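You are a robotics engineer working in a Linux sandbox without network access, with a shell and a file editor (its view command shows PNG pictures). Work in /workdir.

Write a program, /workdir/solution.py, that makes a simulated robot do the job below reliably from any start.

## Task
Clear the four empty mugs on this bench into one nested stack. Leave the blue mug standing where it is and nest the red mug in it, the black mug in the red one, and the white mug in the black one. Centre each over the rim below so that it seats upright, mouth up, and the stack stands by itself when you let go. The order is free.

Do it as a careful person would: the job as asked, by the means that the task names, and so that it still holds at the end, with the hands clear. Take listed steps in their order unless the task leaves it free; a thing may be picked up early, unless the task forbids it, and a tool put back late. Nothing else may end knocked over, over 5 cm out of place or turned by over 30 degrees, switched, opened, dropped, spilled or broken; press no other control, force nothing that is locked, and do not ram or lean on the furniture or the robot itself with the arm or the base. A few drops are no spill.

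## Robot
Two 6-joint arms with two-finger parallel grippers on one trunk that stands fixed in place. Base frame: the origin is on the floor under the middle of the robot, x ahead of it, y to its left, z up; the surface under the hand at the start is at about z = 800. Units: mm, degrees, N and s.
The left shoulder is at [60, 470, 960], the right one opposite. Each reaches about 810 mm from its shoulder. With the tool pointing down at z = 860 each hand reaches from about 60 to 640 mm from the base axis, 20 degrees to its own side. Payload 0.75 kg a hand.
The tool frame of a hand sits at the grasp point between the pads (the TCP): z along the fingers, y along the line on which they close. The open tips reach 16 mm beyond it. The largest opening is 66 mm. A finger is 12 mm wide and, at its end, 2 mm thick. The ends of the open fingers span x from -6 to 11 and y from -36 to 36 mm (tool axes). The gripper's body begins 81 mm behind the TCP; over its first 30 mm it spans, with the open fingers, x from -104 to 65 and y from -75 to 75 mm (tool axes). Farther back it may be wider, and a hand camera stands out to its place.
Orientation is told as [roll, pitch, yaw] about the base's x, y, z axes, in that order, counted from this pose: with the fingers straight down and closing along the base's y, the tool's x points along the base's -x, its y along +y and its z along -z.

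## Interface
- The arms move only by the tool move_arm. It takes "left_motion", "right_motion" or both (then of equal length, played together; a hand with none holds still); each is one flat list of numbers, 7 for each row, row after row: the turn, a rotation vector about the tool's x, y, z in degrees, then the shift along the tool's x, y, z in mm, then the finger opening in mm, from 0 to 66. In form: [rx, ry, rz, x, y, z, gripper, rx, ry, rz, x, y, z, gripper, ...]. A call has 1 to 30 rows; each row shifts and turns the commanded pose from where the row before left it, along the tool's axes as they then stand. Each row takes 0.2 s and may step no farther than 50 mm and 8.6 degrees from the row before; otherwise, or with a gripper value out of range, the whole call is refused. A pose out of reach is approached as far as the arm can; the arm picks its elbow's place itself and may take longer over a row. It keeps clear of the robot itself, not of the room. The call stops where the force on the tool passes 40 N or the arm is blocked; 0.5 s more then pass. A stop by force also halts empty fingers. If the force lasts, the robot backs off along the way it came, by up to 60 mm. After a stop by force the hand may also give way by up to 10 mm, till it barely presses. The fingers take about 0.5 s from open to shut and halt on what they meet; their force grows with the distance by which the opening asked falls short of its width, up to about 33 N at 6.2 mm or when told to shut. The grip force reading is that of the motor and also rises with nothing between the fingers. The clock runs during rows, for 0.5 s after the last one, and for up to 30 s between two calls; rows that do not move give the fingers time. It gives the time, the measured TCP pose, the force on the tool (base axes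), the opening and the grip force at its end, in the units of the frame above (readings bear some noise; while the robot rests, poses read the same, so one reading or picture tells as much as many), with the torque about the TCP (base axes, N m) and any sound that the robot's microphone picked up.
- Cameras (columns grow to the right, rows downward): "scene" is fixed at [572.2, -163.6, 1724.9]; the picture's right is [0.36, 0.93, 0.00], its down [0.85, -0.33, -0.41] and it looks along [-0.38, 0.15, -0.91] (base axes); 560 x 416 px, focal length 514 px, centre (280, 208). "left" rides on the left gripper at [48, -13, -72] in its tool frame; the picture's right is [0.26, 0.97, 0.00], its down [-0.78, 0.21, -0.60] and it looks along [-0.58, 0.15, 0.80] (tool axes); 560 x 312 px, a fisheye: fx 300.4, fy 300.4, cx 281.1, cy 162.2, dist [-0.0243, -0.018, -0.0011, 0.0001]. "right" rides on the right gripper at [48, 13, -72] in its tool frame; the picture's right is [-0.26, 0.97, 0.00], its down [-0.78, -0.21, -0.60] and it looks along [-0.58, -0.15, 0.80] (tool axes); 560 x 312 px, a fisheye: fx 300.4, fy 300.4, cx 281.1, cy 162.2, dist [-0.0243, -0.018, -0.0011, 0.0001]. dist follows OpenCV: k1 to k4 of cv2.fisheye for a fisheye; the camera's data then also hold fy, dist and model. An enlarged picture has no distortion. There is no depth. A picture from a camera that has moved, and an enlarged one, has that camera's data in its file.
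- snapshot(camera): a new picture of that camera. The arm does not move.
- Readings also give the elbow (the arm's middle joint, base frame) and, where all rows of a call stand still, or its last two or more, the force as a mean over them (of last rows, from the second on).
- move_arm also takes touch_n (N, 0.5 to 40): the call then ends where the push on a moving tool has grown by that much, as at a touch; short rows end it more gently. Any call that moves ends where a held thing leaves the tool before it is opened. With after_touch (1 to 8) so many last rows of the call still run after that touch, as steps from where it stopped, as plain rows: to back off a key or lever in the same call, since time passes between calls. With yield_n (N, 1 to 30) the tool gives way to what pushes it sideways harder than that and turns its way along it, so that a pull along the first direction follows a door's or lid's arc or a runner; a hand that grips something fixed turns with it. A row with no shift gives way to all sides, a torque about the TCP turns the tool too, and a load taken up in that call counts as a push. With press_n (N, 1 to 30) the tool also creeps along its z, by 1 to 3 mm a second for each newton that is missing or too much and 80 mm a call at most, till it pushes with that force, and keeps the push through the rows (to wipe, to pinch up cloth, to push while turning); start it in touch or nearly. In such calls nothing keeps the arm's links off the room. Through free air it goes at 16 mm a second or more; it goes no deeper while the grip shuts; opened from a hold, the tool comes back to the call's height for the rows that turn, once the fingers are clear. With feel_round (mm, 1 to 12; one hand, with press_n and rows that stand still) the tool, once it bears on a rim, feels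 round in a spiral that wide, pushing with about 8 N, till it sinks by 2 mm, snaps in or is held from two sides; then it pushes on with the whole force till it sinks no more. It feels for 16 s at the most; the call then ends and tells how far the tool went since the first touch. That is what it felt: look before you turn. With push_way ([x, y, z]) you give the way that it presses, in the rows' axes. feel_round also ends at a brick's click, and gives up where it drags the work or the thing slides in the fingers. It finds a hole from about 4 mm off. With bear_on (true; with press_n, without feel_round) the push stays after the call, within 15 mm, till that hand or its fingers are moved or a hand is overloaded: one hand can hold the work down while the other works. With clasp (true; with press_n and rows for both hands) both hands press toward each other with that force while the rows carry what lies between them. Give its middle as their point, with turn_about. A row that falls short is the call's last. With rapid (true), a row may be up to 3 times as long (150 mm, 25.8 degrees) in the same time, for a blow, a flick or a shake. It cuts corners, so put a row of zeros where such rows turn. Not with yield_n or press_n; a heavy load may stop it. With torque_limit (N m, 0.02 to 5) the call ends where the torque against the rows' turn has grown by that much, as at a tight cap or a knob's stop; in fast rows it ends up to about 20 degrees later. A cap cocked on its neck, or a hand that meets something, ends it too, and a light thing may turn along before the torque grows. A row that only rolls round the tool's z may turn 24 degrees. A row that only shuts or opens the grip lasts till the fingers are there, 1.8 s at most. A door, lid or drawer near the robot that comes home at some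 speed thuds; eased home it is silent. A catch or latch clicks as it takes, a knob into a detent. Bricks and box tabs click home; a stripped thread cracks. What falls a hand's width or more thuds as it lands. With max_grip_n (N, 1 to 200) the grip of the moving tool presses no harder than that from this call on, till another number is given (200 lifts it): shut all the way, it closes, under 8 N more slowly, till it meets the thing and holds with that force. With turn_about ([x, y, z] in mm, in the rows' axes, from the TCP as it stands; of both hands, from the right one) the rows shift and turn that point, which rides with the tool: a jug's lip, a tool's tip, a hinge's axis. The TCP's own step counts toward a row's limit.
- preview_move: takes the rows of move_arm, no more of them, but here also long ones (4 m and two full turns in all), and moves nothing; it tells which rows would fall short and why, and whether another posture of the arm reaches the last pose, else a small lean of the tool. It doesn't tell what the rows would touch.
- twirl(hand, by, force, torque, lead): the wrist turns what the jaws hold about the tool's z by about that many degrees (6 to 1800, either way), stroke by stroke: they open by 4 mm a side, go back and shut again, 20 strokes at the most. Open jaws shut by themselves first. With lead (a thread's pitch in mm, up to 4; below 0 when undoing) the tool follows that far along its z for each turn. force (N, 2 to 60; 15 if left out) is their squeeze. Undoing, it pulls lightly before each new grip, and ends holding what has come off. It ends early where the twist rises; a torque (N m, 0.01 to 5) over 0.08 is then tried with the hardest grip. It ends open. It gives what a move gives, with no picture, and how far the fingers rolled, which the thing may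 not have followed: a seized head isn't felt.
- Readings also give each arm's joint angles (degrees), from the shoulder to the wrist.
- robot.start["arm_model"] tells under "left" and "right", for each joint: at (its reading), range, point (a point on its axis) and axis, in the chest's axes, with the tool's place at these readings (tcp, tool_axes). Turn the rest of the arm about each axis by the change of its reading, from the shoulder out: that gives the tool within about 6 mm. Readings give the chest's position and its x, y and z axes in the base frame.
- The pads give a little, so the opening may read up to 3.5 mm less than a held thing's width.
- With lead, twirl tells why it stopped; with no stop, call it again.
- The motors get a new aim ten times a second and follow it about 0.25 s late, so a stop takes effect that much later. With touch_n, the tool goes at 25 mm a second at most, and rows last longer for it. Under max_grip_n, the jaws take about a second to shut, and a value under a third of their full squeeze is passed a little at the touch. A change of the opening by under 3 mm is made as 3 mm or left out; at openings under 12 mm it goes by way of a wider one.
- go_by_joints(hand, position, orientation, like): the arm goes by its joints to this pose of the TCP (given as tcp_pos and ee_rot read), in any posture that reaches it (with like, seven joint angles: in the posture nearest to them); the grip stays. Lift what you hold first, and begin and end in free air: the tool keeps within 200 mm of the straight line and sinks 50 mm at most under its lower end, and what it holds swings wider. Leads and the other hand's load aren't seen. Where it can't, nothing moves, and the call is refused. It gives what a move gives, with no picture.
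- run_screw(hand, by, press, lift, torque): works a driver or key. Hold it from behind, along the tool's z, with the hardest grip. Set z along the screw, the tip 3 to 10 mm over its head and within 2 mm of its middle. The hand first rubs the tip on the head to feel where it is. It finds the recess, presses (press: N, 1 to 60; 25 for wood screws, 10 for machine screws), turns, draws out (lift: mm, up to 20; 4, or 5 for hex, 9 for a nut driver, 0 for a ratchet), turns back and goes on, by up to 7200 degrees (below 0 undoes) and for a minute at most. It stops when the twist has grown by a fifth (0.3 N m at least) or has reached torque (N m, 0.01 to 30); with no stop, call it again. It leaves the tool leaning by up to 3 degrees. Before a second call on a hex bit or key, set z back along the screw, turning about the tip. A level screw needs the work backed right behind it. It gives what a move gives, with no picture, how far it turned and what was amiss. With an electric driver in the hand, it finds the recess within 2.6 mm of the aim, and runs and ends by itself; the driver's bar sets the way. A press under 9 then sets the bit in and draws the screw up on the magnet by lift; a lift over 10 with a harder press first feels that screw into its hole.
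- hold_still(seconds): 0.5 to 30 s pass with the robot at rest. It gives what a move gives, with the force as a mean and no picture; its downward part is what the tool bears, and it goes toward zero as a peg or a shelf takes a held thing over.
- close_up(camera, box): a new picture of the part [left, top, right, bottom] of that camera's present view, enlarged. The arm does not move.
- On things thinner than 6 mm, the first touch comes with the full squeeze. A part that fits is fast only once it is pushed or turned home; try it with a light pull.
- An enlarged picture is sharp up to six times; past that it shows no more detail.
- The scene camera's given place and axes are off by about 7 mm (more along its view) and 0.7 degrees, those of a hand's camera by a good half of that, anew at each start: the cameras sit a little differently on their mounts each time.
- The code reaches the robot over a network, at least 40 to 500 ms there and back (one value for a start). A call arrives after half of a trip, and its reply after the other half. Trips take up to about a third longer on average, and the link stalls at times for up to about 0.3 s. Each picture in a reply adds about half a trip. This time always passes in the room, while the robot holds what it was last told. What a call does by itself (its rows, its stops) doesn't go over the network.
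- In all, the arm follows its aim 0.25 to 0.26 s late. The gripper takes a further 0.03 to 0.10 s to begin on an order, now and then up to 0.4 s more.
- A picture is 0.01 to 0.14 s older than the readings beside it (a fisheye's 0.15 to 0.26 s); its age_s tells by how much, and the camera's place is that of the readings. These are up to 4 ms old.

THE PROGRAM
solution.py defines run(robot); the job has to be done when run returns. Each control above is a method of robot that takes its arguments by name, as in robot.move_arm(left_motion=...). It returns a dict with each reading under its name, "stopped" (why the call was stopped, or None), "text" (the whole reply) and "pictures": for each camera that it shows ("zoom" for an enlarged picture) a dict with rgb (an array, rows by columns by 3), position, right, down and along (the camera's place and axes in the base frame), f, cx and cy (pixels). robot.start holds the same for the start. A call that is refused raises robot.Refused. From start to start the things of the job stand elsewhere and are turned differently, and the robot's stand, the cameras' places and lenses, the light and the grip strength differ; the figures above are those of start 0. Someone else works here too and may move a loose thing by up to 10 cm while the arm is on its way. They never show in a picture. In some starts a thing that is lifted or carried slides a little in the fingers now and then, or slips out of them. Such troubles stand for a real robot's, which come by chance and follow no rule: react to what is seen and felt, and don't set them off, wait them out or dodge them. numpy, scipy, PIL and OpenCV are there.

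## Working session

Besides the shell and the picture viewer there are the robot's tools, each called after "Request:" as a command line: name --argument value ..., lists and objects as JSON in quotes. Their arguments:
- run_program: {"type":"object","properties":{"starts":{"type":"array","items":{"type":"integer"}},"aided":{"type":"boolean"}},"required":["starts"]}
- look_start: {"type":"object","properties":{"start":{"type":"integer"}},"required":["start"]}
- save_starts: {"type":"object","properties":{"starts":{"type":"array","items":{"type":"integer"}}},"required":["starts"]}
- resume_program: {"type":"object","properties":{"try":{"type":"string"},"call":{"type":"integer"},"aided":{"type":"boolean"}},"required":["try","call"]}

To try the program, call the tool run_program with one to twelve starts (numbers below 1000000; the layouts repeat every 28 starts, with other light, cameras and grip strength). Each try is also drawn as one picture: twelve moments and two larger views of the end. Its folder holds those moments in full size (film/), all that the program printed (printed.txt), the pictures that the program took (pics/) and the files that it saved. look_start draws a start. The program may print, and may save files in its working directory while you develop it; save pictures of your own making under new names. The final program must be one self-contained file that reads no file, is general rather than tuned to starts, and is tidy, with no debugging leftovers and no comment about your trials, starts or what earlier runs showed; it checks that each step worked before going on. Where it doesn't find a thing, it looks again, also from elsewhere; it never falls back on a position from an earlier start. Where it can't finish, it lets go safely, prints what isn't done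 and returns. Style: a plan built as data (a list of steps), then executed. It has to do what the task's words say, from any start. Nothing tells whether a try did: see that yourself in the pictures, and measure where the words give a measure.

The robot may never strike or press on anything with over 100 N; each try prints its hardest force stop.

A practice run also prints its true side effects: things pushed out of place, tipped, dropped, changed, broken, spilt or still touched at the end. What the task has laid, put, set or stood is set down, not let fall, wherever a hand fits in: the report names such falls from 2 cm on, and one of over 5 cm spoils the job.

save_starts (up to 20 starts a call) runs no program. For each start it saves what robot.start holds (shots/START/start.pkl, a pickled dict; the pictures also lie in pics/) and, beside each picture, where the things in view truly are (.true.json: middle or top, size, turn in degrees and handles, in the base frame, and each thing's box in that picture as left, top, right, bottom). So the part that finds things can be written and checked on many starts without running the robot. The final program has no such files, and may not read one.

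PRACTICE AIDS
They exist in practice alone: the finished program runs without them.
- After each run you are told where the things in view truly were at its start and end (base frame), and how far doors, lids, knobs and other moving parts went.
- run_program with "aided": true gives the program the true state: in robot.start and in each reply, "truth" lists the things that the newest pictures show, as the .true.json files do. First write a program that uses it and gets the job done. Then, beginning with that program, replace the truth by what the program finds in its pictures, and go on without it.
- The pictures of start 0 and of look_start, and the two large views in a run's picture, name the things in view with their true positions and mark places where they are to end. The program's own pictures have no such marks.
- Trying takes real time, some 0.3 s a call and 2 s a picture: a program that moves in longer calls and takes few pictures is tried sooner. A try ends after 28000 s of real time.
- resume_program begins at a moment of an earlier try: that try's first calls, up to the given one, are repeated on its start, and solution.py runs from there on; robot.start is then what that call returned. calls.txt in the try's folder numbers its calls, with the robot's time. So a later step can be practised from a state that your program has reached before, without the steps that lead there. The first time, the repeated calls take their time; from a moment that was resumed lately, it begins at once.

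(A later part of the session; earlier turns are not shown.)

```bash
cd /workdir; python3 -c "
import pickle, json, numpy as np
for s in range(40):
    d=pickle.load(open(f'shots/{s}/start.pkl','rb'))
    t=json.load(open(f'shots/{s}/pics/000_scene.true.json'))
    m=[x for x in t['things'] if 'mug' in x['name']]
    sc=d['pictures']['scene']
    print(s, 'L',d['left_tcp_pos'],'R',d['right_tcp_pos'],'cam',sc['position'],sc['along'],sc['f'], d['chest position'])
    for x in m: print('    ',x['centre'],x['size'],x['yaw'],x['foot_top_z'],x.get('handles'),x.get('box'))
"
python3 -c "
import pickle, numpy as np, cv2
for part in range(3):
    ims=[]
    for s in range(part*12,part*12+12):
        d=pickle.load(open(f'shots/{s}/start.pkl','rb'))
        im=d['pictures']['scene']['rgb'][:,:,::-1].copy()
        cv2.putText(im,str(s),(5,25),0,0.8,(0,255,255),2)
        ims.append(im)
    cv2.imwrite(f'/tmp/m{part}.png',np.vstack([np.hstack(ims[i*3:i*3+3]) for i in range(4)]))
"
```

```text
0 L [286.1, 47.7, 1079.5] R [300.9, -187.2, 1108.3] cam [ 572.2 -163.6 1724.9] [-0.3816  0.149  -0.9123] 513.8 [0.0, 0.1, 960.1]
     [371.0, 93.0, 847.0] [116.0, 78.0, 95.0] 118.0 [800.0, 895.0] [[346.0, 140.0, 855.0]] [342, 246, 394, 308]
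     [321.0, -98.0, 847.0] [116.0, 78.0, 95.0] -125.0 [800.0, 895.0] [[290.0, -141.0, 855.0]] [230, 258, 295, 315]
     [473.0, -83.0, 847.0] [116.0, 78.0, 95.0] 122.0 [800.0, 895.0] [[444.0, -37.0, 855.0]] [272, 334, 326, 401]
     [302.0, -249.0, 847.0] [116.0, 78.0, 95.0] 161.0 [800.0, 895.0] [[251.0, -231.0, 855.0]] [147, 275, 202, 344]
1 L [303.2, 183.6, 1110.0] R [282.1, -69.1, 1080.1] cam [ 367.6   -9.  1769.4] [-0.0997  0.0214 -0.9948] 517.6 [-0.1, -0.1, 959.9]
     [375.0, 177.0, 847.0] [116.0, 78.0, 95.0] -125.0 [800.0, 895.0] [[344.0, 134.0, 855.0]] [348, 226, 418, 273]
     [352.0, -11.0, 847.0] [116.0, 78.0, 95.0] -79.0 [800.0, 895.0] [[363.0, -63.0, 855.0]] [243, 228, 306, 276]
     [506.0, 57.0, 847.0] [116.0, 78.0, 95.0] -89.0 [800.0, 895.0] [[507.0, 4.0, 855.0]] [297, 308, 367, 361]
     [374.0, -148.0, 847.0] [116.0, 78.0, 95.0] 10.0 [800.0, 895.0] [[426.0, -138.0, 855.0]] [166, 252, 213, 317]
2 L [351.5, 227.5, 1082.0] R [270.3, -105.1, 1081.2] cam [ 511.3  104.7 1764.7] [-0.2408 -0.1253 -0.9625] 509.8 [-0.1, 0.0, 960.1]
     [359.0, 204.0, 847.0] [116.0, 78.0, 95.0] -30.0 [800.0, 895.0] [[406.0, 177.0, 855.0]] [331, 263, 395, 313]
     [379.0, 30.0, 847.0] [116.0, 78.0, 95.0] 17.0 [800.0, 895.0] [[430.0, 46.0, 855.0]] [248, 221, 293, 289]
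     [523.0, 24.0, 847.0] [116.0, 78.0, 95.0] 92.0 [800.0, 895.0] [[522.0, 77.0, 855.0]] [191, 298, 257, 347]
     [453.0, -200.0, 847.0] [116.0, 78.0, 95.0] 26.0 [800.0, 895.0] [[501.0, -177.0, 855.0]] [111, 197, 166, 265]
3 L [274.5, 93.7, 1081.2] R [347.7, -232.8, 1082.1] cam [ 371.1  204.2 2090.9] [-0.0931 -0.2275 -0.9693] 571.5 [0.0, 0.1, 960.0]
     [333.0, 103.0, 847.0] [116.0, 78.0, 95.0] -163.0 [800.0, 895.0] [[281.0, 88.0, 855.0]] [257, 282, 303, 324]
     [312.0, -75.0, 847.0] [116.0, 78.0, 95.0] -177.0 [800.0, 895.0] [[259.0, -78.0, 855.0]] [235, 201, 286, 245]
     [491.0, -49.0, 847.0] [116.0, 78.0, 95.0] -77.0 [800.0, 895.0] [[503.0, -102.0, 855.0]] [171, 238, 214, 288]
     [301.0, -258.0, 847.0] [116.0, 78.0, 95.0] -23.0 [800.0, 895.0] [[351.0, -279.0, 855.0]] [214, 122, 263, 169]
4 L [283.3, 213.2, 1134.4] R [276.9, -87.4, 1104.5] cam [ 580.8   40.  1743.8] [-0.3902 -0.0147 -0.9206] 474.3 [-0.1, -0.0, 960.0]
     [305.0, 267.0, 847.0] [116.0, 78.0, 95.0] 90.0 [800.0, 895.0] [[305.0, 321.0, 855.0]] [376, 230, 441, 282]
     [324.0, 69.0, 847.0] [116.0, 78.0, 95.0] -16.0 [800.0, 895.0] [[376.0, 55.0, 855.0]] [290, 227, 332, 291]
     [469.0, 55.0, 847.0] [116.0, 78.0, 95.0] 69.0 [800.0, 895.0] [[488.0, 105.0, 855.0]] [265, 308, 327, 359]
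     [379.0, -178.0, 847.0] [116.0, 78.0, 95.0] 105.0 [800.0, 895.0] [[366.0, -126.0, 855.0]] [140, 259, 207, 311]
5 L [261.5, 126.2, 1109.3] R [266.4, -115.1, 1081.2] cam [ 293.3 -184.8 1747.9] [ 0.0011  0.2105 -0.9776] 566.0 [-0.1, -0.1, 960.0]
     [345.0, 146.0, 847.0] [116.0, 78.0, 95.0] -144.0 [800.0, 895.0] [[301.0, 115.0, 855.0]] [276, 83, 340, 145]
     [339.0, 4.0, 847.0] [116.0, 78.0, 95.0] -11.0 [800.0, 895.0] [[391.0, -6.0, 855.0]] [274, 171, 337, 229]
     [512.0, -29.0, 847.0] [116.0, 78.0, 95.0] -81.0 [800.0, 895.0] [[520.0, -82.0, 855.0]] [378, 183, 438, 258]
     [365.0, -180.0, 847.0] [116.0, 78.0, 95.0] -54.0 [800.0, 895.0] [[396.0, -224.0, 855.0]] [287, 281, 344, 351]
6 L [286.8, 48.2, 1080.7] R [295.6, -195.4, 1105.7] cam [ 706.5 -332.8 2109.9] [-0.3581  0.1895 -0.9142] 571.5 [0.2, 0.0, 960.0]
     [285.0, 95.0, 847.0] [116.0, 78.0, 95.0] 127.0 [800.0, 895.0] [[253.0, 138.0, 855.0]] [333, 177, 370, 227]
     [329.0, -134.0, 847.0] [116.0, 78.0, 95.0] 130.0 [800.0, 895.0] [[295.0, -93.0, 855.0]] [257, 232, 293, 284]
     [478.0, -48.0, 847.0] [116.0, 78.0, 95.0] 121.0 [800.0, 895.0] [[451.0, -1.0, 855.0]] [320, 271, 359, 322]
     [422.0, -362.0, 847.0] [116.0, 78.0, 95.0] 60.0 [800.0, 895.0] [[448.0, -316.0, 855.0]] [175, 314, 231, 358]
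7 L [330.3, 257.5, 1113.5] R [285.7, -48.0, 1079.8] cam [ 529.2  -91.9 1773. ] [-0.2935  0.1823 -0.9384] 537.2 [-0.1, 0.3, 960.0]
     [360.0, 303.0, 847.0] [116.0, 78.0, 95.0] -42.0 [800.0, 895.0] [[400.0, 267.0, 855.0]] [389, 165, 443, 233]
     [330.0, 65.0, 847.0] [116.0, 78.0, 95.0] 153.0 [800.0, 895.0] [[282.0, 90.0, 855.0]] [273, 222, 320, 292]
     [474.0, 67.0, 847.0] [116.0, 78.0, 95.0] -74.0 [800.0, 895.0] [[489.0, 15.0, 855.0]] [317, 289, 376, 353]
     [436.0, -154.0, 847.0] [116.0, 78.0, 95.0] -91.0 [800.0, 895.0] [[435.0, -207.0, 855.0]] [182, 343, 250, 399]
8 L [294.7, 196.8, 1130.2] R [286.2, -48.0, 1079.7] cam [ 389.3 -162.1 2162.5] [-0.1664  0.1115 -0.9797] 571.5 [0.0, -0.0, 960.0]
     [302.0, 229.0, 847.0] [116.0, 78.0, 95.0] -179.0 [800.0, 895.0] [[249.0, 228.0, 855.0]] [390, 180, 433, 223]
     [389.0, -38.0, 847.0] [116.0, 78.0, 95.0] 39.0 [800.0, 895.0] [[431.0, -4.0, 855.0]] [308, 270, 359, 307]
     [391.0, 127.0, 847.0] [116.0, 78.0, 95.0] 3.0 [800.0, 895.0] [[444.0, 130.0, 855.0]] [369, 226, 411, 274]
     [303.0, -264.0, 847.0] [116.0, 78.0, 95.0] -46.0 [800.0, 895.0] [[340.0, -302.0, 855.0]] [211, 289, 249, 341]
9 L [284.5, 59.1, 1102.1] R [301.5, -185.8, 1081.5] cam [ 482.5  -30.6 1831.1] [-0.2572 -0.0725 -0.9636] 529.9 [-0.1, 0.1, 960.0]
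     [319.0, 175.0, 847.0] [116.0, 78.0, 95.0] 106.0 [800.0, 895.0] [[304.0, 227.0, 855.0]] [382, 277, 446, 326]
     [304.0, -69.0, 847.0] [116.0, 78.0, 95.0] 25.0 [800.0, 895.0] [[353.0, -46.0, 855.0]] [261, 223, 305, 290]
     [462.0, -35.0, 847.0] [116.0, 78.0, 95.0] 90.0 [800.0, 895.0] [[462.0, 18.0, 855.0]] [246, 321, 311, 370]
     [410.0, -372.0, 847.0] [116.0, 78.0, 95.0] -45.0 [800.0, 895.0] [[448.0, -410.0, 855.0]] [78, 238, 146, 289]
10 L [306.3, 178.1, 1081.5] R [283.2, -61.7, 1079.8] cam [ 603.2  -29.  2113.5] [-0.3081  0.0801 -0.948 ] 571.5 [-0.1, -0.1, 959.9]
     [418.0, 175.0, 847.0] [116.0, 78.0, 95.0] -56.0 [800.0, 895.0] [[449.0, 131.0, 855.0]] [329, 257, 372, 305]
     [286.0, 98.0, 847.0] [116.0, 78.0, 95.0] -77.0 [800.0, 895.0] [[298.0, 45.0, 855.0]] [274, 212, 323, 255]
     [463.0, 25.0, 847.0] [116.0, 78.0, 95.0] -103.0 [800.0, 895.0] [[451.0, -28.0, 855.0]] [260, 300, 314, 341]
     [377.0, -126.0, 847.0] [116.0, 78.0, 95.0] 125.0 [800.0, 895.0] [[346.0, -82.0, 855.0]] [184, 279, 229, 327]
11 L [340.6, 243.2, 1082.2] R [285.9, -50.3, 1079.6] cam [ 544.4 -211.3 1851.3] [-0.2298  0.2134 -0.9495] 459.7 [0.1, -0.0, 960.0]
     [410.0, 331.0, 847.0] [116.0, 78.0, 95.0] 152.0 [800.0, 895.0] [[363.0, 356.0, 855.0]] [386, 131, 428, 183]
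     [409.0, -57.0, 847.0] [116.0, 78.0, 95.0] -81.0 [800.0, 895.0] [[417.0, -110.0, 855.0]] [269, 235, 311, 284]
     [507.0, 114.0, 847.0] [116.0, 78.0, 95.0] 47.0 [800.0, 895.0] [[544.0, 153.0, 855.0]] [344, 221, 398, 264]
     [478.0, -309.0, 847.0] [116.0, 78.0, 95.0] -92.0 [800.0, 895.0] [[477.0, -362.0, 855.0]] [198, 342, 248, 391]
12 L [273.9, 96.2, 1081.2] R [261.1, -125.8, 1081.5] cam [ 474.2   14.6 1818.5] [-0.1796 -0.1341 -0.9746] 431.9 [0.1, 0.1, 960.0]
     [458.0, 137.0, 847.0] [116.0, 78.0, 95.0] 4.0 [800.0, 895.0] [[511.0, 141.0, 855.0]] [312, 309, 355, 361]
     [286.0, -70.0, 847.0] [116.0, 78.0, 95.0] -161.0 [800.0, 895.0] [[235.0, -87.0, 855.0]] [277, 190, 314, 242]
     [447.0, -60.0, 847.0] [116.0, 78.0, 95.0] -121.0 [800.0, 895.0] [[420.0, -107.0, 855.0]] [241, 250, 279, 302]
     [403.0, -250.0, 847.0] [116.0, 78.0, 95.0] -24.0 [800.0, 895.0] [[452.0, -272.0, 855.0]] [178, 184, 229, 226]
13 L [266.0, 115.6, 1120.2] R [270.5, -103.7, 1082.0] cam [ 647.5  -17.7 2143.5] [-0.3147  0.0442 -0.9481] 571.5 [-0.1, 0.0, 959.9]
     [430.0, 219.0, 847.0] [116.0, 78.0, 95.0] 141.0 [800.0, 895.0] [[388.0, 253.0, 855.0]] [351, 253, 391, 303]
     [320.0, -28.0, 847.0] [116.0, 78.0, 95.0] 15.0 [800.0, 895.0] [[372.0, -14.0, 855.0]] [237, 215, 273, 267]
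     [475.0, -12.0, 847.0] [116.0, 78.0, 95.0] -75.0 [800.0, 895.0] [[488.0, -64.0, 855.0]] [250, 286, 301, 327]
     [276.0, -183.0, 847.0] [116.0, 78.0, 95.0] 109.0 [800.0, 895.0] [[259.0, -132.0, 855.0]] [162, 217, 202, 259]
14 L [276.9, 87.8, 1081.5] R [305.5, -179.3, 1081.4] cam [ 613.2  -13.8 1824.8] [-0.4012 -0.0095 -0.9159] 493.9 [0.0, 0.3, 959.9]
     [432.0, 232.0, 847.0] [116.0, 78.0, 95.0] -13.0 [800.0, 895.0] [[485.0, 220.0, 855.0]] [393, 289, 446, 354]
     [287.0, -59.0, 847.0] [116.0, 78.0, 95.0] 15.0 [800.0, 895.0] [[339.0, -45.0, 855.0]] [246, 213, 286, 273]
     [473.0, -66.0, 847.0] [116.0, 78.0, 95.0] -5.0 [800.0, 895.0] [[526.0, -70.0, 855.0]] [240, 304, 283, 371]
     [364.0, -292.0, 847.0] [116.0, 78.0, 95.0] -118.0 [800.0, 895.0] [[339.0, -339.0, 855.0]] [125, 258, 182, 307]
15 L [314.9, 163.3, 1080.5] R [267.9, -111.3, 1081.1] cam [ 531.1  103.  1760.1] [-0.2267 -0.1497 -0.9624] 503.0 [0.0, -0.1, 959.9]
     [440.0, 143.0, 847.0] [116.0, 78.0, 95.0] 145.0 [800.0, 895.0] [[396.0, 174.0, 855.0]] [298, 302, 361, 351]
     [368.0, -32.0, 847.0] [116.0, 78.0, 95.0] -115.0 [800.0, 895.0] [[345.0, -81.0, 855.0]] [250, 207, 297, 269]
     [518.0, -37.0, 847.0] [116.0, 78.0, 95.0] -99.0 [800.0, 895.0] [[510.0, -90.0, 855.0]] [194, 279, 250, 334]
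     [443.0, -208.0, 847.0] [116.0, 78.0, 95.0] 1.0 [800.0, 895.0] [[496.0, -207.0, 855.0]] [146, 182, 198, 245]
16 L [264.7, 118.2, 1113.4] R [273.4, -97.5, 1116.2] cam [ 541.2 -260.  1812.2] [-0.3108  0.1983 -0.9296] 460.9 [-0.0, 0.1, 959.9]
     [318.0, 206.0, 847.0] [116.0, 78.0, 95.0] -120.0 [800.0, 895.0] [[292.0, 160.0, 855.0]] [374, 170, 430, 217]
     [404.0, -134.0, 847.0] [116.0, 78.0, 95.0] 13.0 [800.0, 895.0] [[457.0, -122.0, 855.0]] [269, 276, 317, 327]
     [453.0, 44.0, 847.0] [116.0, 78.0, 95.0] 174.0 [800.0, 895.0] [[400.0, 50.0, 855.0]] [360, 255, 406, 310]
     [408.0, -373.0, 847.0] [116.0, 78.0, 95.0] -27.0 [800.0, 895.0] [[456.0, -397.0, 855.0]] [168, 339, 216, 404]
17 L [263.5, 121.9, 1081.0] R [270.4, -104.6, 1080.7] cam [ 652.6  207.8 2121.2] [-0.2985 -0.1768 -0.9379] 571.5 [-0.1, 0.2, 959.9]
     [420.0, 232.0, 847.0] [116.0, 78.0, 95.0] 169.0 [800.0, 895.0] [[368.0, 242.0, 855.0]] [328, 309, 370, 356]
     [304.0, -72.0, 847.0] [116.0, 78.0, 95.0] 87.0 [800.0, 895.0] [[306.0, -19.0, 855.0]] [238, 194, 284, 238]
     [454.0, 86.0, 847.0] [116.0, 78.0, 95.0] 135.0 [800.0, 895.0] [[416.0, 123.0, 855.0]] [260, 289, 312, 331]
     [398.0, -216.0, 847.0] [116.0, 78.0, 95.0] 33.0 [800.0, 895.0] [[443.0, -187.0, 855.0]] [170, 194, 209, 246]
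18 L [266.1, 116.0, 1080.8] R [312.9, -165.8, 1082.2] cam [ 592.7 -104.3 1724.4] [-0.4069  0.0495 -0.9121] 522.8 [0.0, -0.0, 959.8]
     [297.0, 82.0, 847.0] [116.0, 78.0, 95.0] 173.0 [800.0, 895.0] [[244.0, 89.0, 855.0]] [339, 216, 390, 286]
     [356.0, -66.0, 847.0] [116.0, 78.0, 95.0] -80.0 [800.0, 895.0] [[365.0, -118.0, 855.0]] [252, 258, 319, 316]
     [476.0, 6.0, 847.0] [116.0, 78.0, 95.0] -84.0 [800.0, 895.0] [[481.0, -47.0, 855.0]] [304, 323, 377, 380]
     [354.0, -235.0, 847.0] [116.0, 78.0, 95.0] 154.0 [800.0, 895.0] [[306.0, -212.0, 855.0]] [154, 280, 209, 339]
19 L [314.7, 162.3, 1081.5] R [274.3, -93.6, 1080.8] cam [ 404.2  329.8 1770.7] [-0.1172 -0.3007 -0.9465] 458.5 [0.0, -0.1, 959.9]
     [401.0, 261.0, 847.0] [116.0, 78.0, 95.0] 33.0 [800.0, 895.0] [[446.0, 290.0, 855.0]] [255, 299, 302, 356]
     [322.0, -14.0, 847.0] [116.0, 78.0, 95.0] 56.0 [800.0, 895.0] [[352.0, 30.0, 855.0]] [245, 161, 283, 219]
     [471.0, -14.0, 847.0] [116.0, 78.0, 95.0] -71.0 [800.0, 895.0] [[489.0, -64.0, 855.0]] [178, 195, 223, 247]
     [416.0, -155.0, 847.0] [116.0, 78.0, 95.0] 9.0 [800.0, 895.0] [[469.0, -147.0, 855.0]] [177, 124, 228, 173]
20 L [275.7, 90.7, 1081.3] R [290.7, -203.0, 1138.2] cam [ 533.2 -103.3 1748.9] [-0.3528  0.0599 -0.9338] 487.6 [-0.2, -0.0, 960.0]
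     [384.0, 92.0, 847.0] [116.0, 78.0, 95.0] -13.0 [800.0, 895.0] [[437.0, 80.0, 855.0]] [347, 259, 398, 328]
     [286.0, -72.0, 847.0] [116.0, 78.0, 95.0] 175.0 [800.0, 895.0] [[233.0, -67.0, 855.0]] [251, 228, 296, 293]
     [475.0, -93.0, 847.0] [116.0, 78.0, 95.0] 88.0 [800.0, 895.0] [[476.0, -40.0, 855.0]] [244, 339, 312, 390]
     [366.0, -243.0, 847.0] [116.0, 78.0, 95.0] 147.0 [800.0, 895.0] [[321.0, -214.0, 855.0]] [154, 285, 207, 350]
21 L [269.6, 108.4, 1106.5] R [276.5, -86.6, 1080.5] cam [ 415.6   98.2 1816. ] [-0.0132 -0.1769 -0.9841] 434.6 [0.0, -0.1, 960.1]
     [439.0, 200.0, 847.0] [116.0, 78.0, 95.0] -122.0 [800.0, 895.0] [[411.0, 154.0, 855.0]] [250, 313, 290, 369]
     [346.0, -60.0, 847.0] [116.0, 78.0, 95.0] 179.0 [800.0, 895.0] [[293.0, -59.0, 855.0]] [281, 194, 333, 235]
     [532.0, -7.0, 847.0] [116.0, 78.0, 95.0] -88.0 [800.0, 895.0] [[534.0, -60.0, 855.0]] [205, 218, 245, 271]
     [462.0, -227.0, 847.0] [116.0, 78.0, 95.0] 167.0 [800.0, 895.0] [[409.0, -214.0, 855.0]] [224, 123, 276, 168]
22 L [276.1, 89.0, 1080.5] R [312.9, -165.9, 1081.4] cam [ 416.7  356.4 2116.4] [-0.1209 -0.2905 -0.9492] 571.5 [0.1, 0.2, 959.9]
     [335.0, 197.0, 847.0] [116.0, 78.0, 95.0] 43.0 [800.0, 895.0] [[374.0, 234.0, 855.0]] [275, 273, 313, 326]
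     [295.0, -56.0, 847.0] [116.0, 78.0, 95.0] -123.0 [800.0, 895.0] [[266.0, -101.0, 855.0]] [244, 170, 278, 219]
     [442.0, -70.0, 847.0] [116.0, 78.0, 95.0] 55.0 [800.0, 895.0] [[473.0, -26.0, 855.0]] [184, 183, 223, 236]
     [434.0, -308.0, 847.0] [116.0, 78.0, 95.0] -133.0 [800.0, 895.0] [[397.0, -347.0, 855.0]] [148, 108, 187, 153]
23 L [308.6, 174.3, 1081.4] R [272.8, -98.9, 1123.1] cam [ 422.3   52.4 2149.8] [-0.1333 -0.0389 -0.9903] 571.5 [-0.1, -0.2, 959.9]
     [345.0, 246.0, 847.0] [116.0, 78.0, 95.0] -9.0 [800.0, 895.0] [[398.0, 238.0, 855.0]] [349, 279, 390, 302]
     [335.0, -35.0, 847.0] [116.0, 78.0, 95.0] -30.0 [800.0, 895.0] [[381.0, -62.0, 855.0]] [226, 226, 270, 270]
     [485.0, -7.0, 847.0] [116.0, 78.0, 95.0] 89.0 [800.0, 895.0] [[487.0, 46.0, 855.0]] [212, 299, 265, 337]
     [425.0, -203.0, 847.0] [116.0, 78.0, 95.0] 164.0 [800.0, 895.0] [[373.0, -189.0, 855.0]] [137, 246, 180, 294]
24 L [329.5, 258.9, 1081.9] R [275.7, -90.9, 1080.2] cam [ 203.8   11.2 1826.2] [ 0.0521 -0.0125 -0.9986] 571.5 [0.0, -0.1, 960.0]
     [332.0, 285.0, 847.0] [116.0, 78.0, 95.0] 103.0 [800.0, 895.0] [[320.0, 338.0, 855.0]] [66, 177, 137, 224]
     [338.0, -50.0, 847.0] [116.0, 78.0, 95.0] 0.0 [800.0, 895.0] [[392.0, -50.0, 855.0]] [267, 125, 312, 186]
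     [420.0, 71.0, 847.0] [116.0, 78.0, 95.0] 9.0 [800.0, 895.0] [[473.0, 79.0, 855.0]] [187, 95, 237, 163]
     [390.0, -188.0, 847.0] [116.0, 78.0, 95.0] 120.0 [800.0, 895.0] [[363.0, -142.0, 855.0]] [342, 75, 395, 131]
25 L [261.4, 125.0, 1080.9] R [274.1, -93.6, 1080.3] cam [ 497.2  107.1 1808.4] [-0.1732 -0.1866 -0.967 ] 474.8 [-0.1, -0.1, 960.0]
     [339.0, 228.0, 847.0] [116.0, 78.0, 95.0] -147.0 [800.0, 895.0] [[294.0, 199.0, 855.0]] [358, 293, 409, 355]
     [344.0, -48.0, 847.0] [116.0, 78.0, 95.0] -107.0 [800.0, 895.0] [[328.0, -99.0, 855.0]] [268, 195, 309, 252]
     [472.0, -39.0, 847.0] [116.0, 78.0, 95.0] -117.0 [800.0, 895.0] [[447.0, -87.0, 855.0]] [220, 239, 263, 297]
     [424.0, -278.0, 847.0] [116.0, 78.0, 95.0] 125.0 [800.0, 895.0] [[393.0, -234.0, 855.0]] [150, 141, 209, 190]
26 L [283.7, 63.0, 1080.5] R [366.3, -250.4, 1081.6] cam [ 212.5 -296.4 1827.8] [ 0.0111  0.2205 -0.9753] 462.1 [0.2, 0.1, 959.9]
     [288.0, 60.0, 847.0] [116.0, 78.0, 95.0] -1.0 [800.0, 895.0] [[341.0, 59.0, 855.0]] [280, 121, 333, 168]
     [285.0, -85.0, 847.0] [116.0, 78.0, 95.0] 97.0 [800.0, 895.0] [[279.0, -32.0, 855.0]] [293, 182, 332, 238]
     [476.0, -24.0, 847.0] [116.0, 78.0, 95.0] 97.0 [800.0, 895.0] [[469.0, 29.0, 855.0]] [376, 150, 422, 207]
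     [364.0, -365.0, 847.0] [116.0, 78.0, 95.0] 163.0 [800.0, 895.0] [[313.0, -349.0, 855.0]] [346, 325, 392, 368]
27 L [349.0, 230.9, 1081.1] R [286.1, -50.2, 1080.0] cam [ 212.7   -9.4 2164.9] [ 0.0313  0.0423 -0.9986] 571.5 [-0.1, -0.0, 960.0]
     [327.0, 281.0, 847.0] [116.0, 78.0, 95.0] -28.0 [800.0, 895.0] [[374.0, 255.0, 855.0]] [219, 88, 271, 130]
     [340.0, 63.0, 847.0] [116.0, 78.0, 95.0] 27.0 [800.0, 895.0] [[388.0, 87.0, 855.0]] [286, 158, 322, 205]
     [467.0, -3.0, 847.0] [116.0, 78.0, 95.0] 92.0 [800.0, 895.0] [[466.0, 50.0, 855.0]] [351, 150, 394, 195]
     [380.0, -195.0, 847.0] [116.0, 78.0, 95.0] -4.0 [800.0, 895.0] [[433.0, -199.0, 855.0]] [362, 246, 411, 285]
28 L [283.9, 60.2, 1079.9] R [308.7, -174.0, 1081.4] cam [ 642.6 -312.7 2049.1] [-0.3314  0.2321 -0.9145] 571.5 [-0.0, -0.1, 959.9]
     [371.0, 93.0, 847.0] [116.0, 78.0, 95.0] 118.0 [800.0, 895.0] [[346.0, 140.0, 855.0]] [336, 206, 376, 259]
     [321.0, -98.0, 847.0] [116.0, 78.0, 95.0] -125.0 [800.0, 895.0] [[290.0, -141.0, 855.0]] [269, 235, 303, 281]
     [473.0, -83.0, 847.0] [116.0, 78.0, 95.0] 122.0 [800.0, 895.0] [[444.0, -37.0, 855.0]] [301, 285, 340, 341]
     [302.0, -249.0, 847.0] [116.0, 78.0, 95.0] 161.0 [800.0, 895.0] [[251.0, -231.0, 855.0]] [194, 264, 235, 321]
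29 L [316.4, 159.7, 1081.8] R [271.3, -104.3, 1080.8] cam [ 297.8  160.7 1758.4] [ 0.019  -0.1707 -0.9851] 571.5 [-0.0, -0.1, 960.1]
     [375.0, 177.0, 847.0] [116.0, 78.0, 95.0] -125.0 [800.0, 895.0] [[344.0, 134.0, 855.0]] [197, 296, 240, 338]
     [352.0, -11.0, 847.0] [116.0, 78.0, 95.0] -79.0 [800.0, 895.0] [[363.0, -63.0, 855.0]] [235, 153, 286, 224]
     [506.0, 57.0, 847.0] [116.0, 78.0, 95.0] -89.0 [800.0, 895.0] [[507.0, 4.0, 855.0]] [129, 183, 188, 255]
     [374.0, -148.0, 847.0] [116.0, 78.0, 95.0] 10.0 [800.0, 895.0] [[426.0, -138.0, 855.0]] [223, 74, 293, 136]
30 L [267.3, 113.3, 1081.7] R [276.0, -87.6, 1080.7] cam [ 461.4  -41.  1780.9] [-0.2063  0.054  -0.977 ] 525.4 [-0.1, 0.1, 959.8]
     [359.0, 204.0, 847.0] [116.0, 78.0, 95.0] -30.0 [800.0, 895.0] [[406.0, 177.0, 855.0]] [372, 195, 427, 262]
     [379.0, 30.0, 847.0] [116.0, 78.0, 95.0] 17.0 [800.0, 895.0] [[430.0, 46.0, 855.0]] [277, 231, 326, 295]
     [523.0, 24.0, 847.0] [116.0, 78.0, 95.0] 92.0 [800.0, 895.0] [[522.0, 77.0, 855.0]] [291, 328, 357, 378]
     [453.0, -200.0, 847.0] [116.0, 78.0, 95.0] 26.0 [800.0, 895.0] [[501.0, -177.0, 855.0]] [152, 308, 210, 370]
31 L [269.6, 107.0, 1081.3] R [262.5, -124.0, 1081.8] cam [ 543.4  -90.6 2102.1] [-0.2324  0.014  -0.9725] 571.5 [-0.1, -0.0, 960.1]
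     [333.0, 103.0, 847.0] [116.0, 78.0, 95.0] -163.0 [800.0, 895.0] [[281.0, 88.0, 855.0]] [344, 215, 385, 267]
     [312.0, -75.0, 847.0] [116.0, 78.0, 95.0] -177.0 [800.0, 895.0] [[259.0, -78.0, 855.0]] [264, 208, 301, 262]
     [491.0, -49.0, 847.0] [116.0, 78.0, 95.0] -77.0 [800.0, 895.0] [[503.0, -102.0, 855.0]] [271, 292, 325, 331]
     [301.0, -258.0, 847.0] [116.0, 78.0, 95.0] -23.0 [800.0, 895.0] [[351.0, -279.0, 855.0]] [181, 204, 221, 257]
32 L [334.6, 251.5, 1081.5] R [286.6, -43.8, 1080.1] cam [6.932e+02 1.900e+00 2.075e+03] [-0.3702  0.0185 -0.9288] 571.5 [-0.1, -0.1, 960.0]
     [305.0, 267.0, 847.0] [116.0, 78.0, 95.0] 90.0 [800.0, 895.0] [[305.0, 321.0, 855.0]] [351, 221, 398, 266]
     [324.0, 69.0, 847.0] [116.0, 78.0, 95.0] -16.0 [800.0, 895.0] [[376.0, 55.0, 855.0]] [276, 225, 313, 280]
     [469.0, 55.0, 847.0] [116.0, 78.0, 95.0] 69.0 [800.0, 895.0] [[488.0, 105.0, 855.0]] [262, 295, 315, 339]
     [379.0, -178.0, 847.0] [116.0, 78.0, 95.0] 105.0 [800.0, 895.0] [[366.0, -126.0, 855.0]] [150, 263, 206, 308]
33 L [258.5, 132.0, 1118.1] R [273.3, -96.1, 1080.8] cam [ 443.1   -9.8 1756. ] [-0.2132 -0.0134 -0.9769] 457.3 [-0.2, 0.0, 960.1]
     [345.0, 146.0, 847.0] [116.0, 78.0, 95.0] -144.0 [800.0, 895.0] [[301.0, 115.0, 855.0]] [339, 236, 389, 290]
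     [339.0, 4.0, 847.0] [116.0, 78.0, 95.0] -11.0 [800.0, 895.0] [[391.0, -6.0, 855.0]] [267, 221, 310, 283]
     [512.0, -29.0, 847.0] [116.0, 78.0, 95.0] -81.0 [800.0, 895.0] [[520.0, -82.0, 855.0]] [231, 322, 294, 368]
     [365.0, -180.0, 847.0] [116.0, 78.0, 95.0] -54.0 [800.0, 895.0] [[396.0, -224.0, 855.0]] [163, 234, 221, 279]
34 L [280.7, 76.1, 1081.3] R [344.4, -237.2, 1081.4] cam [ 443.7 -113.  2193.4] [-0.1197 -0.0042 -0.9928] 571.5 [0.0, -0.2, 960.2]
     [285.0, 95.0, 847.0] [116.0, 78.0, 95.0] 127.0 [800.0, 895.0] [[253.0, 138.0, 855.0]] [351, 195, 387, 228]
     [329.0, -134.0, 847.0] [116.0, 78.0, 95.0] 130.0 [800.0, 895.0] [[295.0, -93.0, 855.0]] [254, 204, 298, 243]
     [478.0, -48.0, 847.0] [116.0, 78.0, 95.0] 121.0 [800.0, 895.0] [[451.0, -1.0, 855.0]] [289, 272, 336, 309]
     [422.0, -362.0, 847.0] [116.0, 78.0, 95.0] 60.0 [800.0, 895.0] [[448.0, -316.0, 855.0]] [150, 235, 199, 273]
35 L [359.5, 321.8, 1116.0] R [281.0, -71.5, 1080.1] cam [ -22.6 -114.9 2103.4] [ 0.2892  0.1653 -0.9429] 571.5 [-0.1, -0.1, 960.0]
     [360.0, 303.0, 847.0] [116.0, 78.0, 95.0] -42.0 [800.0, 895.0] [[400.0, 267.0, 855.0]] [182, 155, 233, 201]
     [330.0, 65.0, 847.0] [116.0, 78.0, 95.0] 153.0 [800.0, 895.0] [[282.0, 90.0, 855.0]] [270, 206, 315, 251]
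     [474.0, 67.0, 847.0] [116.0, 78.0, 95.0] -74.0 [800.0, 895.0] [[489.0, 15.0, 855.0]] [297, 157, 346, 202]
     [436.0, -154.0, 847.0] [116.0, 78.0, 95.0] -91.0 [800.0, 895.0] [[435.0, -207.0, 855.0]] [384, 212, 425, 253]
36 L [259.6, 131.0, 1124.2] R [282.7, -65.4, 1111.2] cam [ 457.6   58.4 1795.9] [-0.2628 -0.1063 -0.959 ] 496.4 [-0.1, -0.1, 960.0]
     [302.0, 229.0, 847.0] [116.0, 78.0, 95.0] -179.0 [800.0, 895.0] [[249.0, 228.0, 855.0]] [374, 281, 426, 342]
     [389.0, -38.0, 847.0] [116.0, 78.0, 95.0] 39.0 [800.0, 895.0] [[431.0, -4.0, 855.0]] [226, 268, 270, 332]
     [391.0, 127.0, 847.0] [116.0, 78.0, 95.0] 3.0 [800.0, 895.0] [[444.0, 130.0, 855.0]] [315, 302, 362, 367]
     [303.0, -264.0, 847.0] [116.0, 78.0, 95.0] -46.0 [800.0, 895.0] [[340.0, -302.0, 855.0]] [134, 190, 195, 240]
37 L [286.5, 48.3, 1080.1] R [349.2, -230.2, 1081.3] cam [ 336.8  -64.4 1858.1] [-0.0896 -0.0255 -0.9957] 546.0 [-0.0, 0.1, 960.0]
     [319.0, 175.0, 847.0] [116.0, 78.0, 95.0] 106.0 [800.0, 895.0] [[304.0, 227.0, 855.0]] [384, 281, 442, 310]
     [304.0, -69.0, 847.0] [116.0, 78.0, 95.0] 25.0 [800.0, 895.0] [[353.0, -46.0, 855.0]] [256, 208, 302, 273]
     [462.0, -35.0, 847.0] [116.0, 78.0, 95.0] 90.0 [800.0, 895.0] [[462.0, 18.0, 855.0]] [242, 305, 307, 355]
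     [410.0, -372.0, 847.0] [116.0, 78.0, 95.0] -45.0 [800.0, 895.0] [[448.0, -410.0, 855.0]] [74, 239, 122, 272]
38 L [340.6, 242.8, 1081.8] R [283.1, -64.1, 1080.1] cam [ 565.7  -11.2 2125. ] [-0.277   0.059  -0.9591] 571.5 [-0.0, -0.0, 960.1]
     [418.0, 175.0, 847.0] [116.0, 78.0, 95.0] -56.0 [800.0, 895.0] [[449.0, 131.0, 855.0]] [329, 259, 374, 306]
     [286.0, 98.0, 847.0] [116.0, 78.0, 95.0] -77.0 [800.0, 895.0] [[298.0, 45.0, 855.0]] [277, 212, 326, 254]
     [463.0, 25.0, 847.0] [116.0, 78.0, 95.0] -103.0 [800.0, 895.0] [[451.0, -28.0, 855.0]] [259, 300, 313, 340]
     [377.0, -126.0, 847.0] [116.0, 78.0, 95.0] 125.0 [800.0, 895.0] [[346.0, -82.0, 855.0]] [184, 276, 230, 322]
39 L [345.7, 236.2, 1081.9] R [276.8, -86.8, 1080.1] cam [ 446.9  179.2 1880. ] [-0.0238 -0.2147 -0.9764] 362.6 [0.0, -0.0, 960.0]
     [410.0, 331.0, 847.0] [116.0, 78.0, 95.0] 152.0 [800.0, 895.0] [[363.0, 356.0, 855.0]] [273, 331, 315, 364]
     [409.0, -57.0, 847.0] [116.0, 78.0, 95.0] -81.0 [800.0, 895.0] [[417.0, -110.0, 855.0]] [265, 187, 294, 228]
     [507.0, 114.0, 847.0] [116.0, 78.0, 95.0] 47.0 [800.0, 895.0] [[544.0, 153.0, 855.0]] [235, 249, 268, 288]
     [478.0, -309.0, 847.0] [116.0, 78.0, 95.0] -92.0 [800.0, 895.0] [[477.0, -362.0, 855.0]] [231, 110, 260, 152]
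```

View /tmp/m0.png

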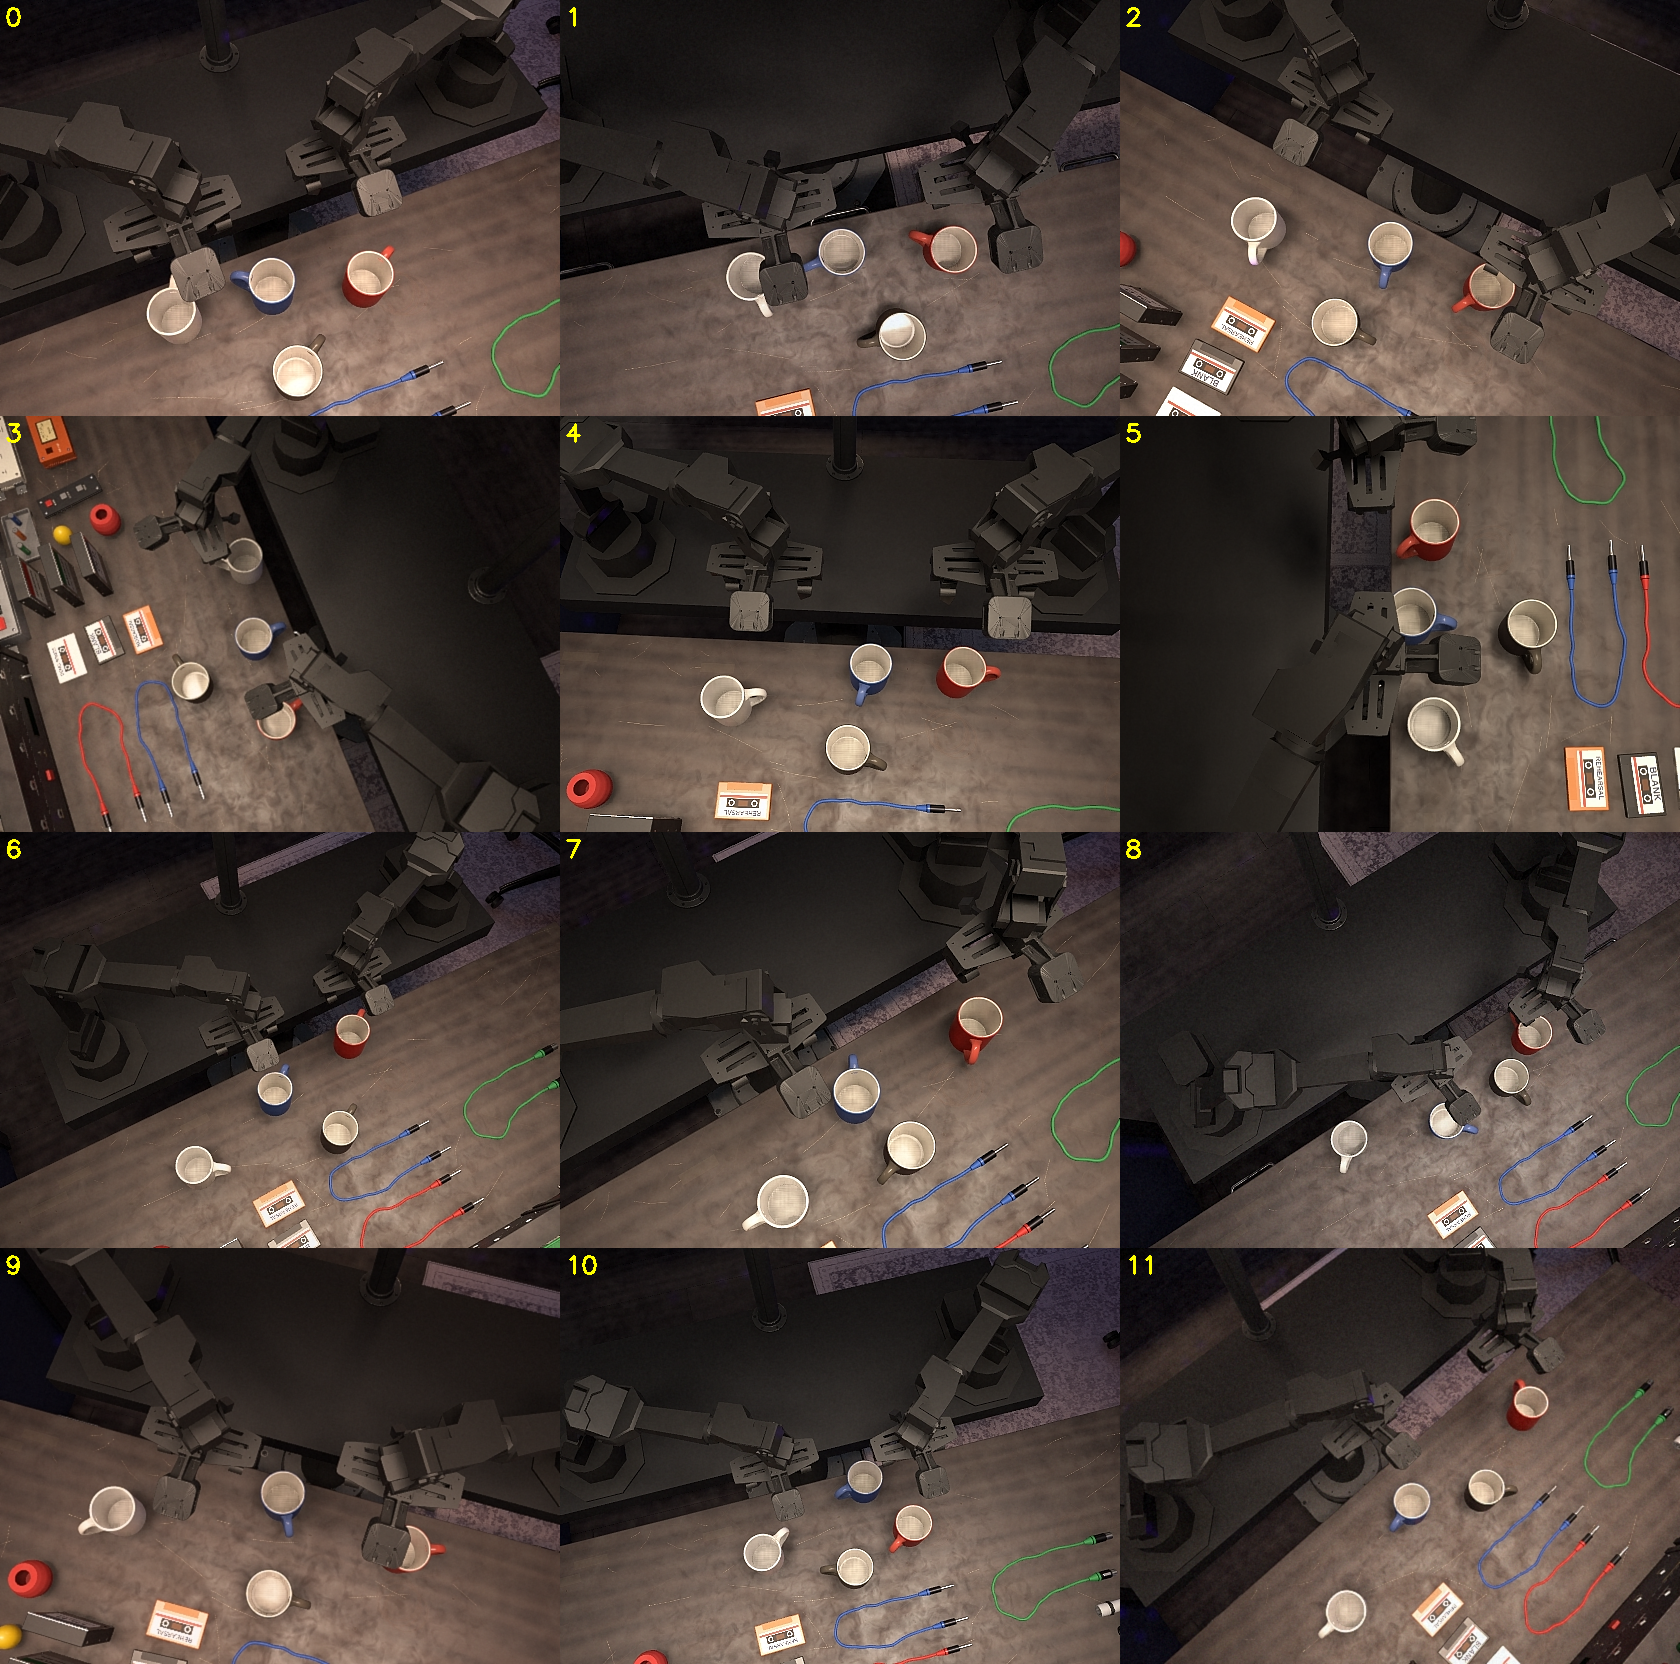

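```bash
mkdir -p /workdir/dev && cd /workdir && cat > dev/probe_base.py <<'EOF'
import math, pickle, json, time
import numpy as np, cv2
from scipy.spatial.transform import Rotation as Rot
R0=np.diag([-1.,1,-1])
def rpy2R(a): return Rot.from_euler('xyz',a,degrees=True).as_matrix()@R0
def R2rpy(R): return Rot.from_matrix(R@R0).as_euler('xyz',degrees=True)
def rows_to(p,R,p1,R1,g,step=35,turn=7):
    rv=Rot.from_matrix(R.T@R1).as_rotvec()
    n=max(1,math.ceil(np.linalg.norm(p1-p)/step),math.ceil(np.degrees(np.linalg.norm(rv))/turn))
    out=[];dR=Rot.from_rotvec(rv/n).as_matrix();Rc=R.copy()
    for i in range(n):
        out.append([*np.degrees(rv/n),*(Rc.T@((p1-p)/n)),g]);Rc=Rc@dR
    return out
LOG=[]
def keep(tag,r):
    LOG.append((tag,r)); pickle.dump(LOG,open('log.pkl','wb'))
class Arm:
    def __init__(s,robot,side):
        s.r=robot;s.side=side;st=robot.start
        s.p=np.array(st[side+'_tcp_pos']);s.R=rpy2R(st[side+'_ee_rot']);s.g=66
    def go(s,p,R=None,g=None,tag='',step=35,**kw):
        p=np.array(p,float);R=s.R if R is None else R
        if g is not None:s.g=g
        rows=rows_to(s.p,s.R,p,R,s.g,step)
        for i in range(0,len(rows),30):
            r=s.r.move_arm(**{s.side+'_motion':[float(v) for row in rows[i:i+30] for v in row]},**kw)
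        s.p,s.R=p,R
        m=np.array(r[s.side+'_tcp_pos']);Rm=rpy2R(r[s.side+'_ee_rot'])
        print(tag,s.side,'t',r['time_s'],'cmd',p.round(1),'err',(m-p).round(1),'rot',np.degrees(Rot.from_matrix(Rm@R.T).as_rotvec()).round(1),'F',r[s.side+'_ft_force'],'w',r[s.side+'_width'],r[s.side+'_gripper_force'],'q',r[s.side+'_joint angles'],r['stopped'],list(r['pictures']))
        keep(tag,r);return r
EOF
cat dev/probe_base.py > solution.py; cat >> solution.py <<'EOF'
def run(robot):
    L=Arm(robot,'left');Rr=Arm(robot,'right')
    print([m for m in dir(robot) if not m.startswith('_')])
    r=Rr.go([250,-400,1100],rpy2R([0,0,0]),tag='away'); print(r['text'])
    r=L.go([250,400,1100],rpy2R([0,0,0]),tag='away')
    r=robot.snapshot(camera='scene');keep('scene',r);print(r['text'])
    for t in r['truth']['things'] if isinstance(r['truth'],dict) else r['truth']:
        if t['name']=='mug' and 'box' in t:
            b=t['box'];cx,cy=(b[0]+b[2])/2,(b[1]+b[3])/2
            z=robot.close_up(camera='scene',box=[cx-46,cy-35,cx+46,cy+35]);keep('zoom',z);print(z['text'])
            print({k:(v if k!='rgb' else v.shape) for k,v in z['pictures']['zoom'].items()})
    # side look at the red mug
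    r=L.go([345,260,930],rpy2R([0,0,-80])  ,tag='look0')
    r=L.go([360,230,870],Rot.from_euler('z',-80,degrees=True).as_matrix()@rpy2R([0,-30,0])  ,tag='look')
    r=robot.snapshot(camera='left');keep('left',r);print(r['text'])
    z=robot.close_up(camera='left',box=[180,20,380,200]);keep('zoom',z);print(z['text'])
    print({k:(v if k!='rgb' else v.shape) for k,v in z['pictures']['zoom'].items()})
    print(r['truth'])
    r=robot.preview_move(left_motion=[0,0,0,0,0,500,66]);print(r)
EOF
```

```text
(no output)
```

Request:
run_program --starts '[0]' --aided true

```text
start 0: the program ran to its end; ended at 11 s after 8 calls; force stops 0; side effects: none; picture: runs/003_start0/film.png
truly, at the start (base frame, mm): mug middle [371.0, 93.0, 847.0], turned 118.0 degrees; mug middle [321.0, -98.0, 847.0], turned -125.0 degrees; mug middle [473.0, -83.0, 847.0], turned 122.0 degrees; mug middle [302.0, -249.0, 847.0], turned 161.0 degrees; blue second plug middle [552.0, 108.0, 807.0], turned 0.0 degrees; rehearsal cassette middle [557.0, -250.0, 805.0], turned -89.0 degrees; blue patch lead middle [590.0, -37.0, 804.0]; session bench purple drawer middle [406.0, -80.0, 678.0], slid to 0.0 (shut 0.0, open 340.0); old drive middle [607.0, -410.0, 873.0], turned -90.0 degrees; blue first plug middle [627.0, 118.0, 807.0], turned 0.0 degrees
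truly, at the end (base frame, mm): mug middle [371.0, 93.0, 847.0], turned 118.0 degrees; mug middle [321.0, -98.0, 847.0], turned -125.0 degrees; mug middle [473.0, -83.0, 847.0], turned 122.0 degrees; mug middle [302.0, -249.0, 847.0], turned 161.0 degrees; blue second plug middle [552.0, 108.0, 807.0], turned 0.0 degrees; microphone lead middle [589.0, 331.0, 805.0]; blue first plug middle [627.0, 118.0, 807.0], turned 0.0 degrees; red second plug middle [682.0, 108.0, 807.0], turned 0.0 degrees; blue patch lead middle [590.0, -37.0, 804.0]; session bench purple drawer middle [406.0, -80.0, 678.0], slid to 0.0 (shut 0.0, open 340.0); red foam windscreen middle [552.0, -525.0, 835.0]; red first plug middle [757.0, 118.0, 807.0], turned 0.0 degrees; old drive middle [607.0, -410.0, 873.0], turned -90.0 degrees
truly, parts that move: session bench purple drawer slides from 0 (shut) to 340 (open) mm: 0 at the start, 0 to 0 on the way, 0 at the end; session bench black drawer slides from 0 (shut) to 340 (open) mm: 0 at the start, 0 to 0 on the way, 0 at the end
nt 2 at its end (1 is at the shoulder); short by 149.0 mm and 0.0 degrees; no clear posture reaches the last pose from here)', 'truth': [{'name': 'mug', 'centre': [371.0, 93.0, 847.0], 'size': [116.0, 78.0, 95.0], 'yaw': 118.0, 'tilt': 0, 'foot_top_z': [800.0, 895.0], 'handles': [[346.0, 140.0, 855.0]]}, {'name': 'mug', 'centre': [321.0, -98.0, 847.0], 'size': [116.0, 78.0, 95.0], 'yaw': -125.0, 'tilt': 0, 'foot_top_z': [800.0, 895.0], 'handles': [[290.0, -141.0, 855.0]]}, {'name': 'mug', 'centre': [473.0, -83.0, 847.0], 'size': [116.0, 78.0, 95.0], 'yaw': 122.0, 'tilt': 0, 'foot_top_z': [800.0, 895.0], 'handles': [[444.0, -37.0, 855.0]]}, {'name': 'mug', 'centre': [302.0, -249.0, 847.0], 'size': [116.0, 78.0, 95.0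], 'yaw': 161.0, 'tilt': 0, 'foot_top_z': [800.0, 895.0], 'handles': [[251.0, -231.0, 855.0]]}, {'name': 'blue second plug', 'centre': [552.0, 108.0, 807.0], 'size': [14.0, 14.0, 81.0], 'yaw': 0.0, 'tilt': 90, 'foot_top_z': [800.0, 814.0]}, {'name': 'microphone lead', 'centre': [589.0, 331.0, 805.0], 'corners': [[617.0, 447.0, 809.0], [537.0, 467.0, 809.0], [578.0, 235.0, 803.0], [659.0, 268.0, 803.0]], 'top_z': 809.0}, {'name': 'blue first plug', 'centre': [627.0, 118.0, 807.0], 'size': [14.0, 14.0, 81.0], 'yaw': 0.0, 'tilt': 90, 'foot_top_z': [800.0, 814.0]}, {'name': 'session bench black drawer', 'centre': [406.0, 457.0, 678.0], 'handles': [[217.0, 457.0, 700.0]], 'moves': 'slides', 'axis': [-1.0, 0.0, 0.0], 'now': 0.0, 'shut_open': [0.0, 340.0]}, {'name': 'red second plug', 'centre': [682.0, 108.0, 807.0], 'size': [14.0, 14.0, 81.0], 'yaw': 0.0, 'tilt': 90, 'foot_top_z': [800.0, 814.0]}, {'name': 'blue patch lead', 'centre': [590.0, -37.0, 804.0], 'corners': [[552.0, 67.0, 807.0], [558.0, -119.0, 803.0], [608.0, -128.0, 803.0], [627.0, 77.0, 807.0]], 'top_z': 807.0}, {'name': 'session bench purple drawer', 'centre': [406.0, -80.0, 678.0], 'handles': [[217.0, -80.0, 700.0]], 'moves': 'slides', 'axis': [-1.0, 0.0, 0.0], 'now': 0.0, 'shut_open': [0.0, 340.0]}, {'name': 'red foam windscreen', 'centre': [552.0, -525.0, 835.0], 'corners': [[552.0, -491.0, 835.0], [518.0, -525.0, 834.0], [552.0, -559.0, 834.0], [586.0, -525.0, 834.0]], 'top_z': 869.0}, {'name': 'red first plug', 'centre': [757.0, 118.0, 807.0], 'size': [14.0, 14.0, 81.0], 'yaw': 0.0, 'tilt': 90, 'foot_top_z': [800.0, 814.0]}, {'name': 'old drive', 'centre': [607.0, -410.0, 873.0], 'size': [102.0, 26.0, 147.0], 'yaw': -90.0, 'tilt': 0, 'foot_top_z': [800.0, 947.0]}], 'pictures': {}}
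```

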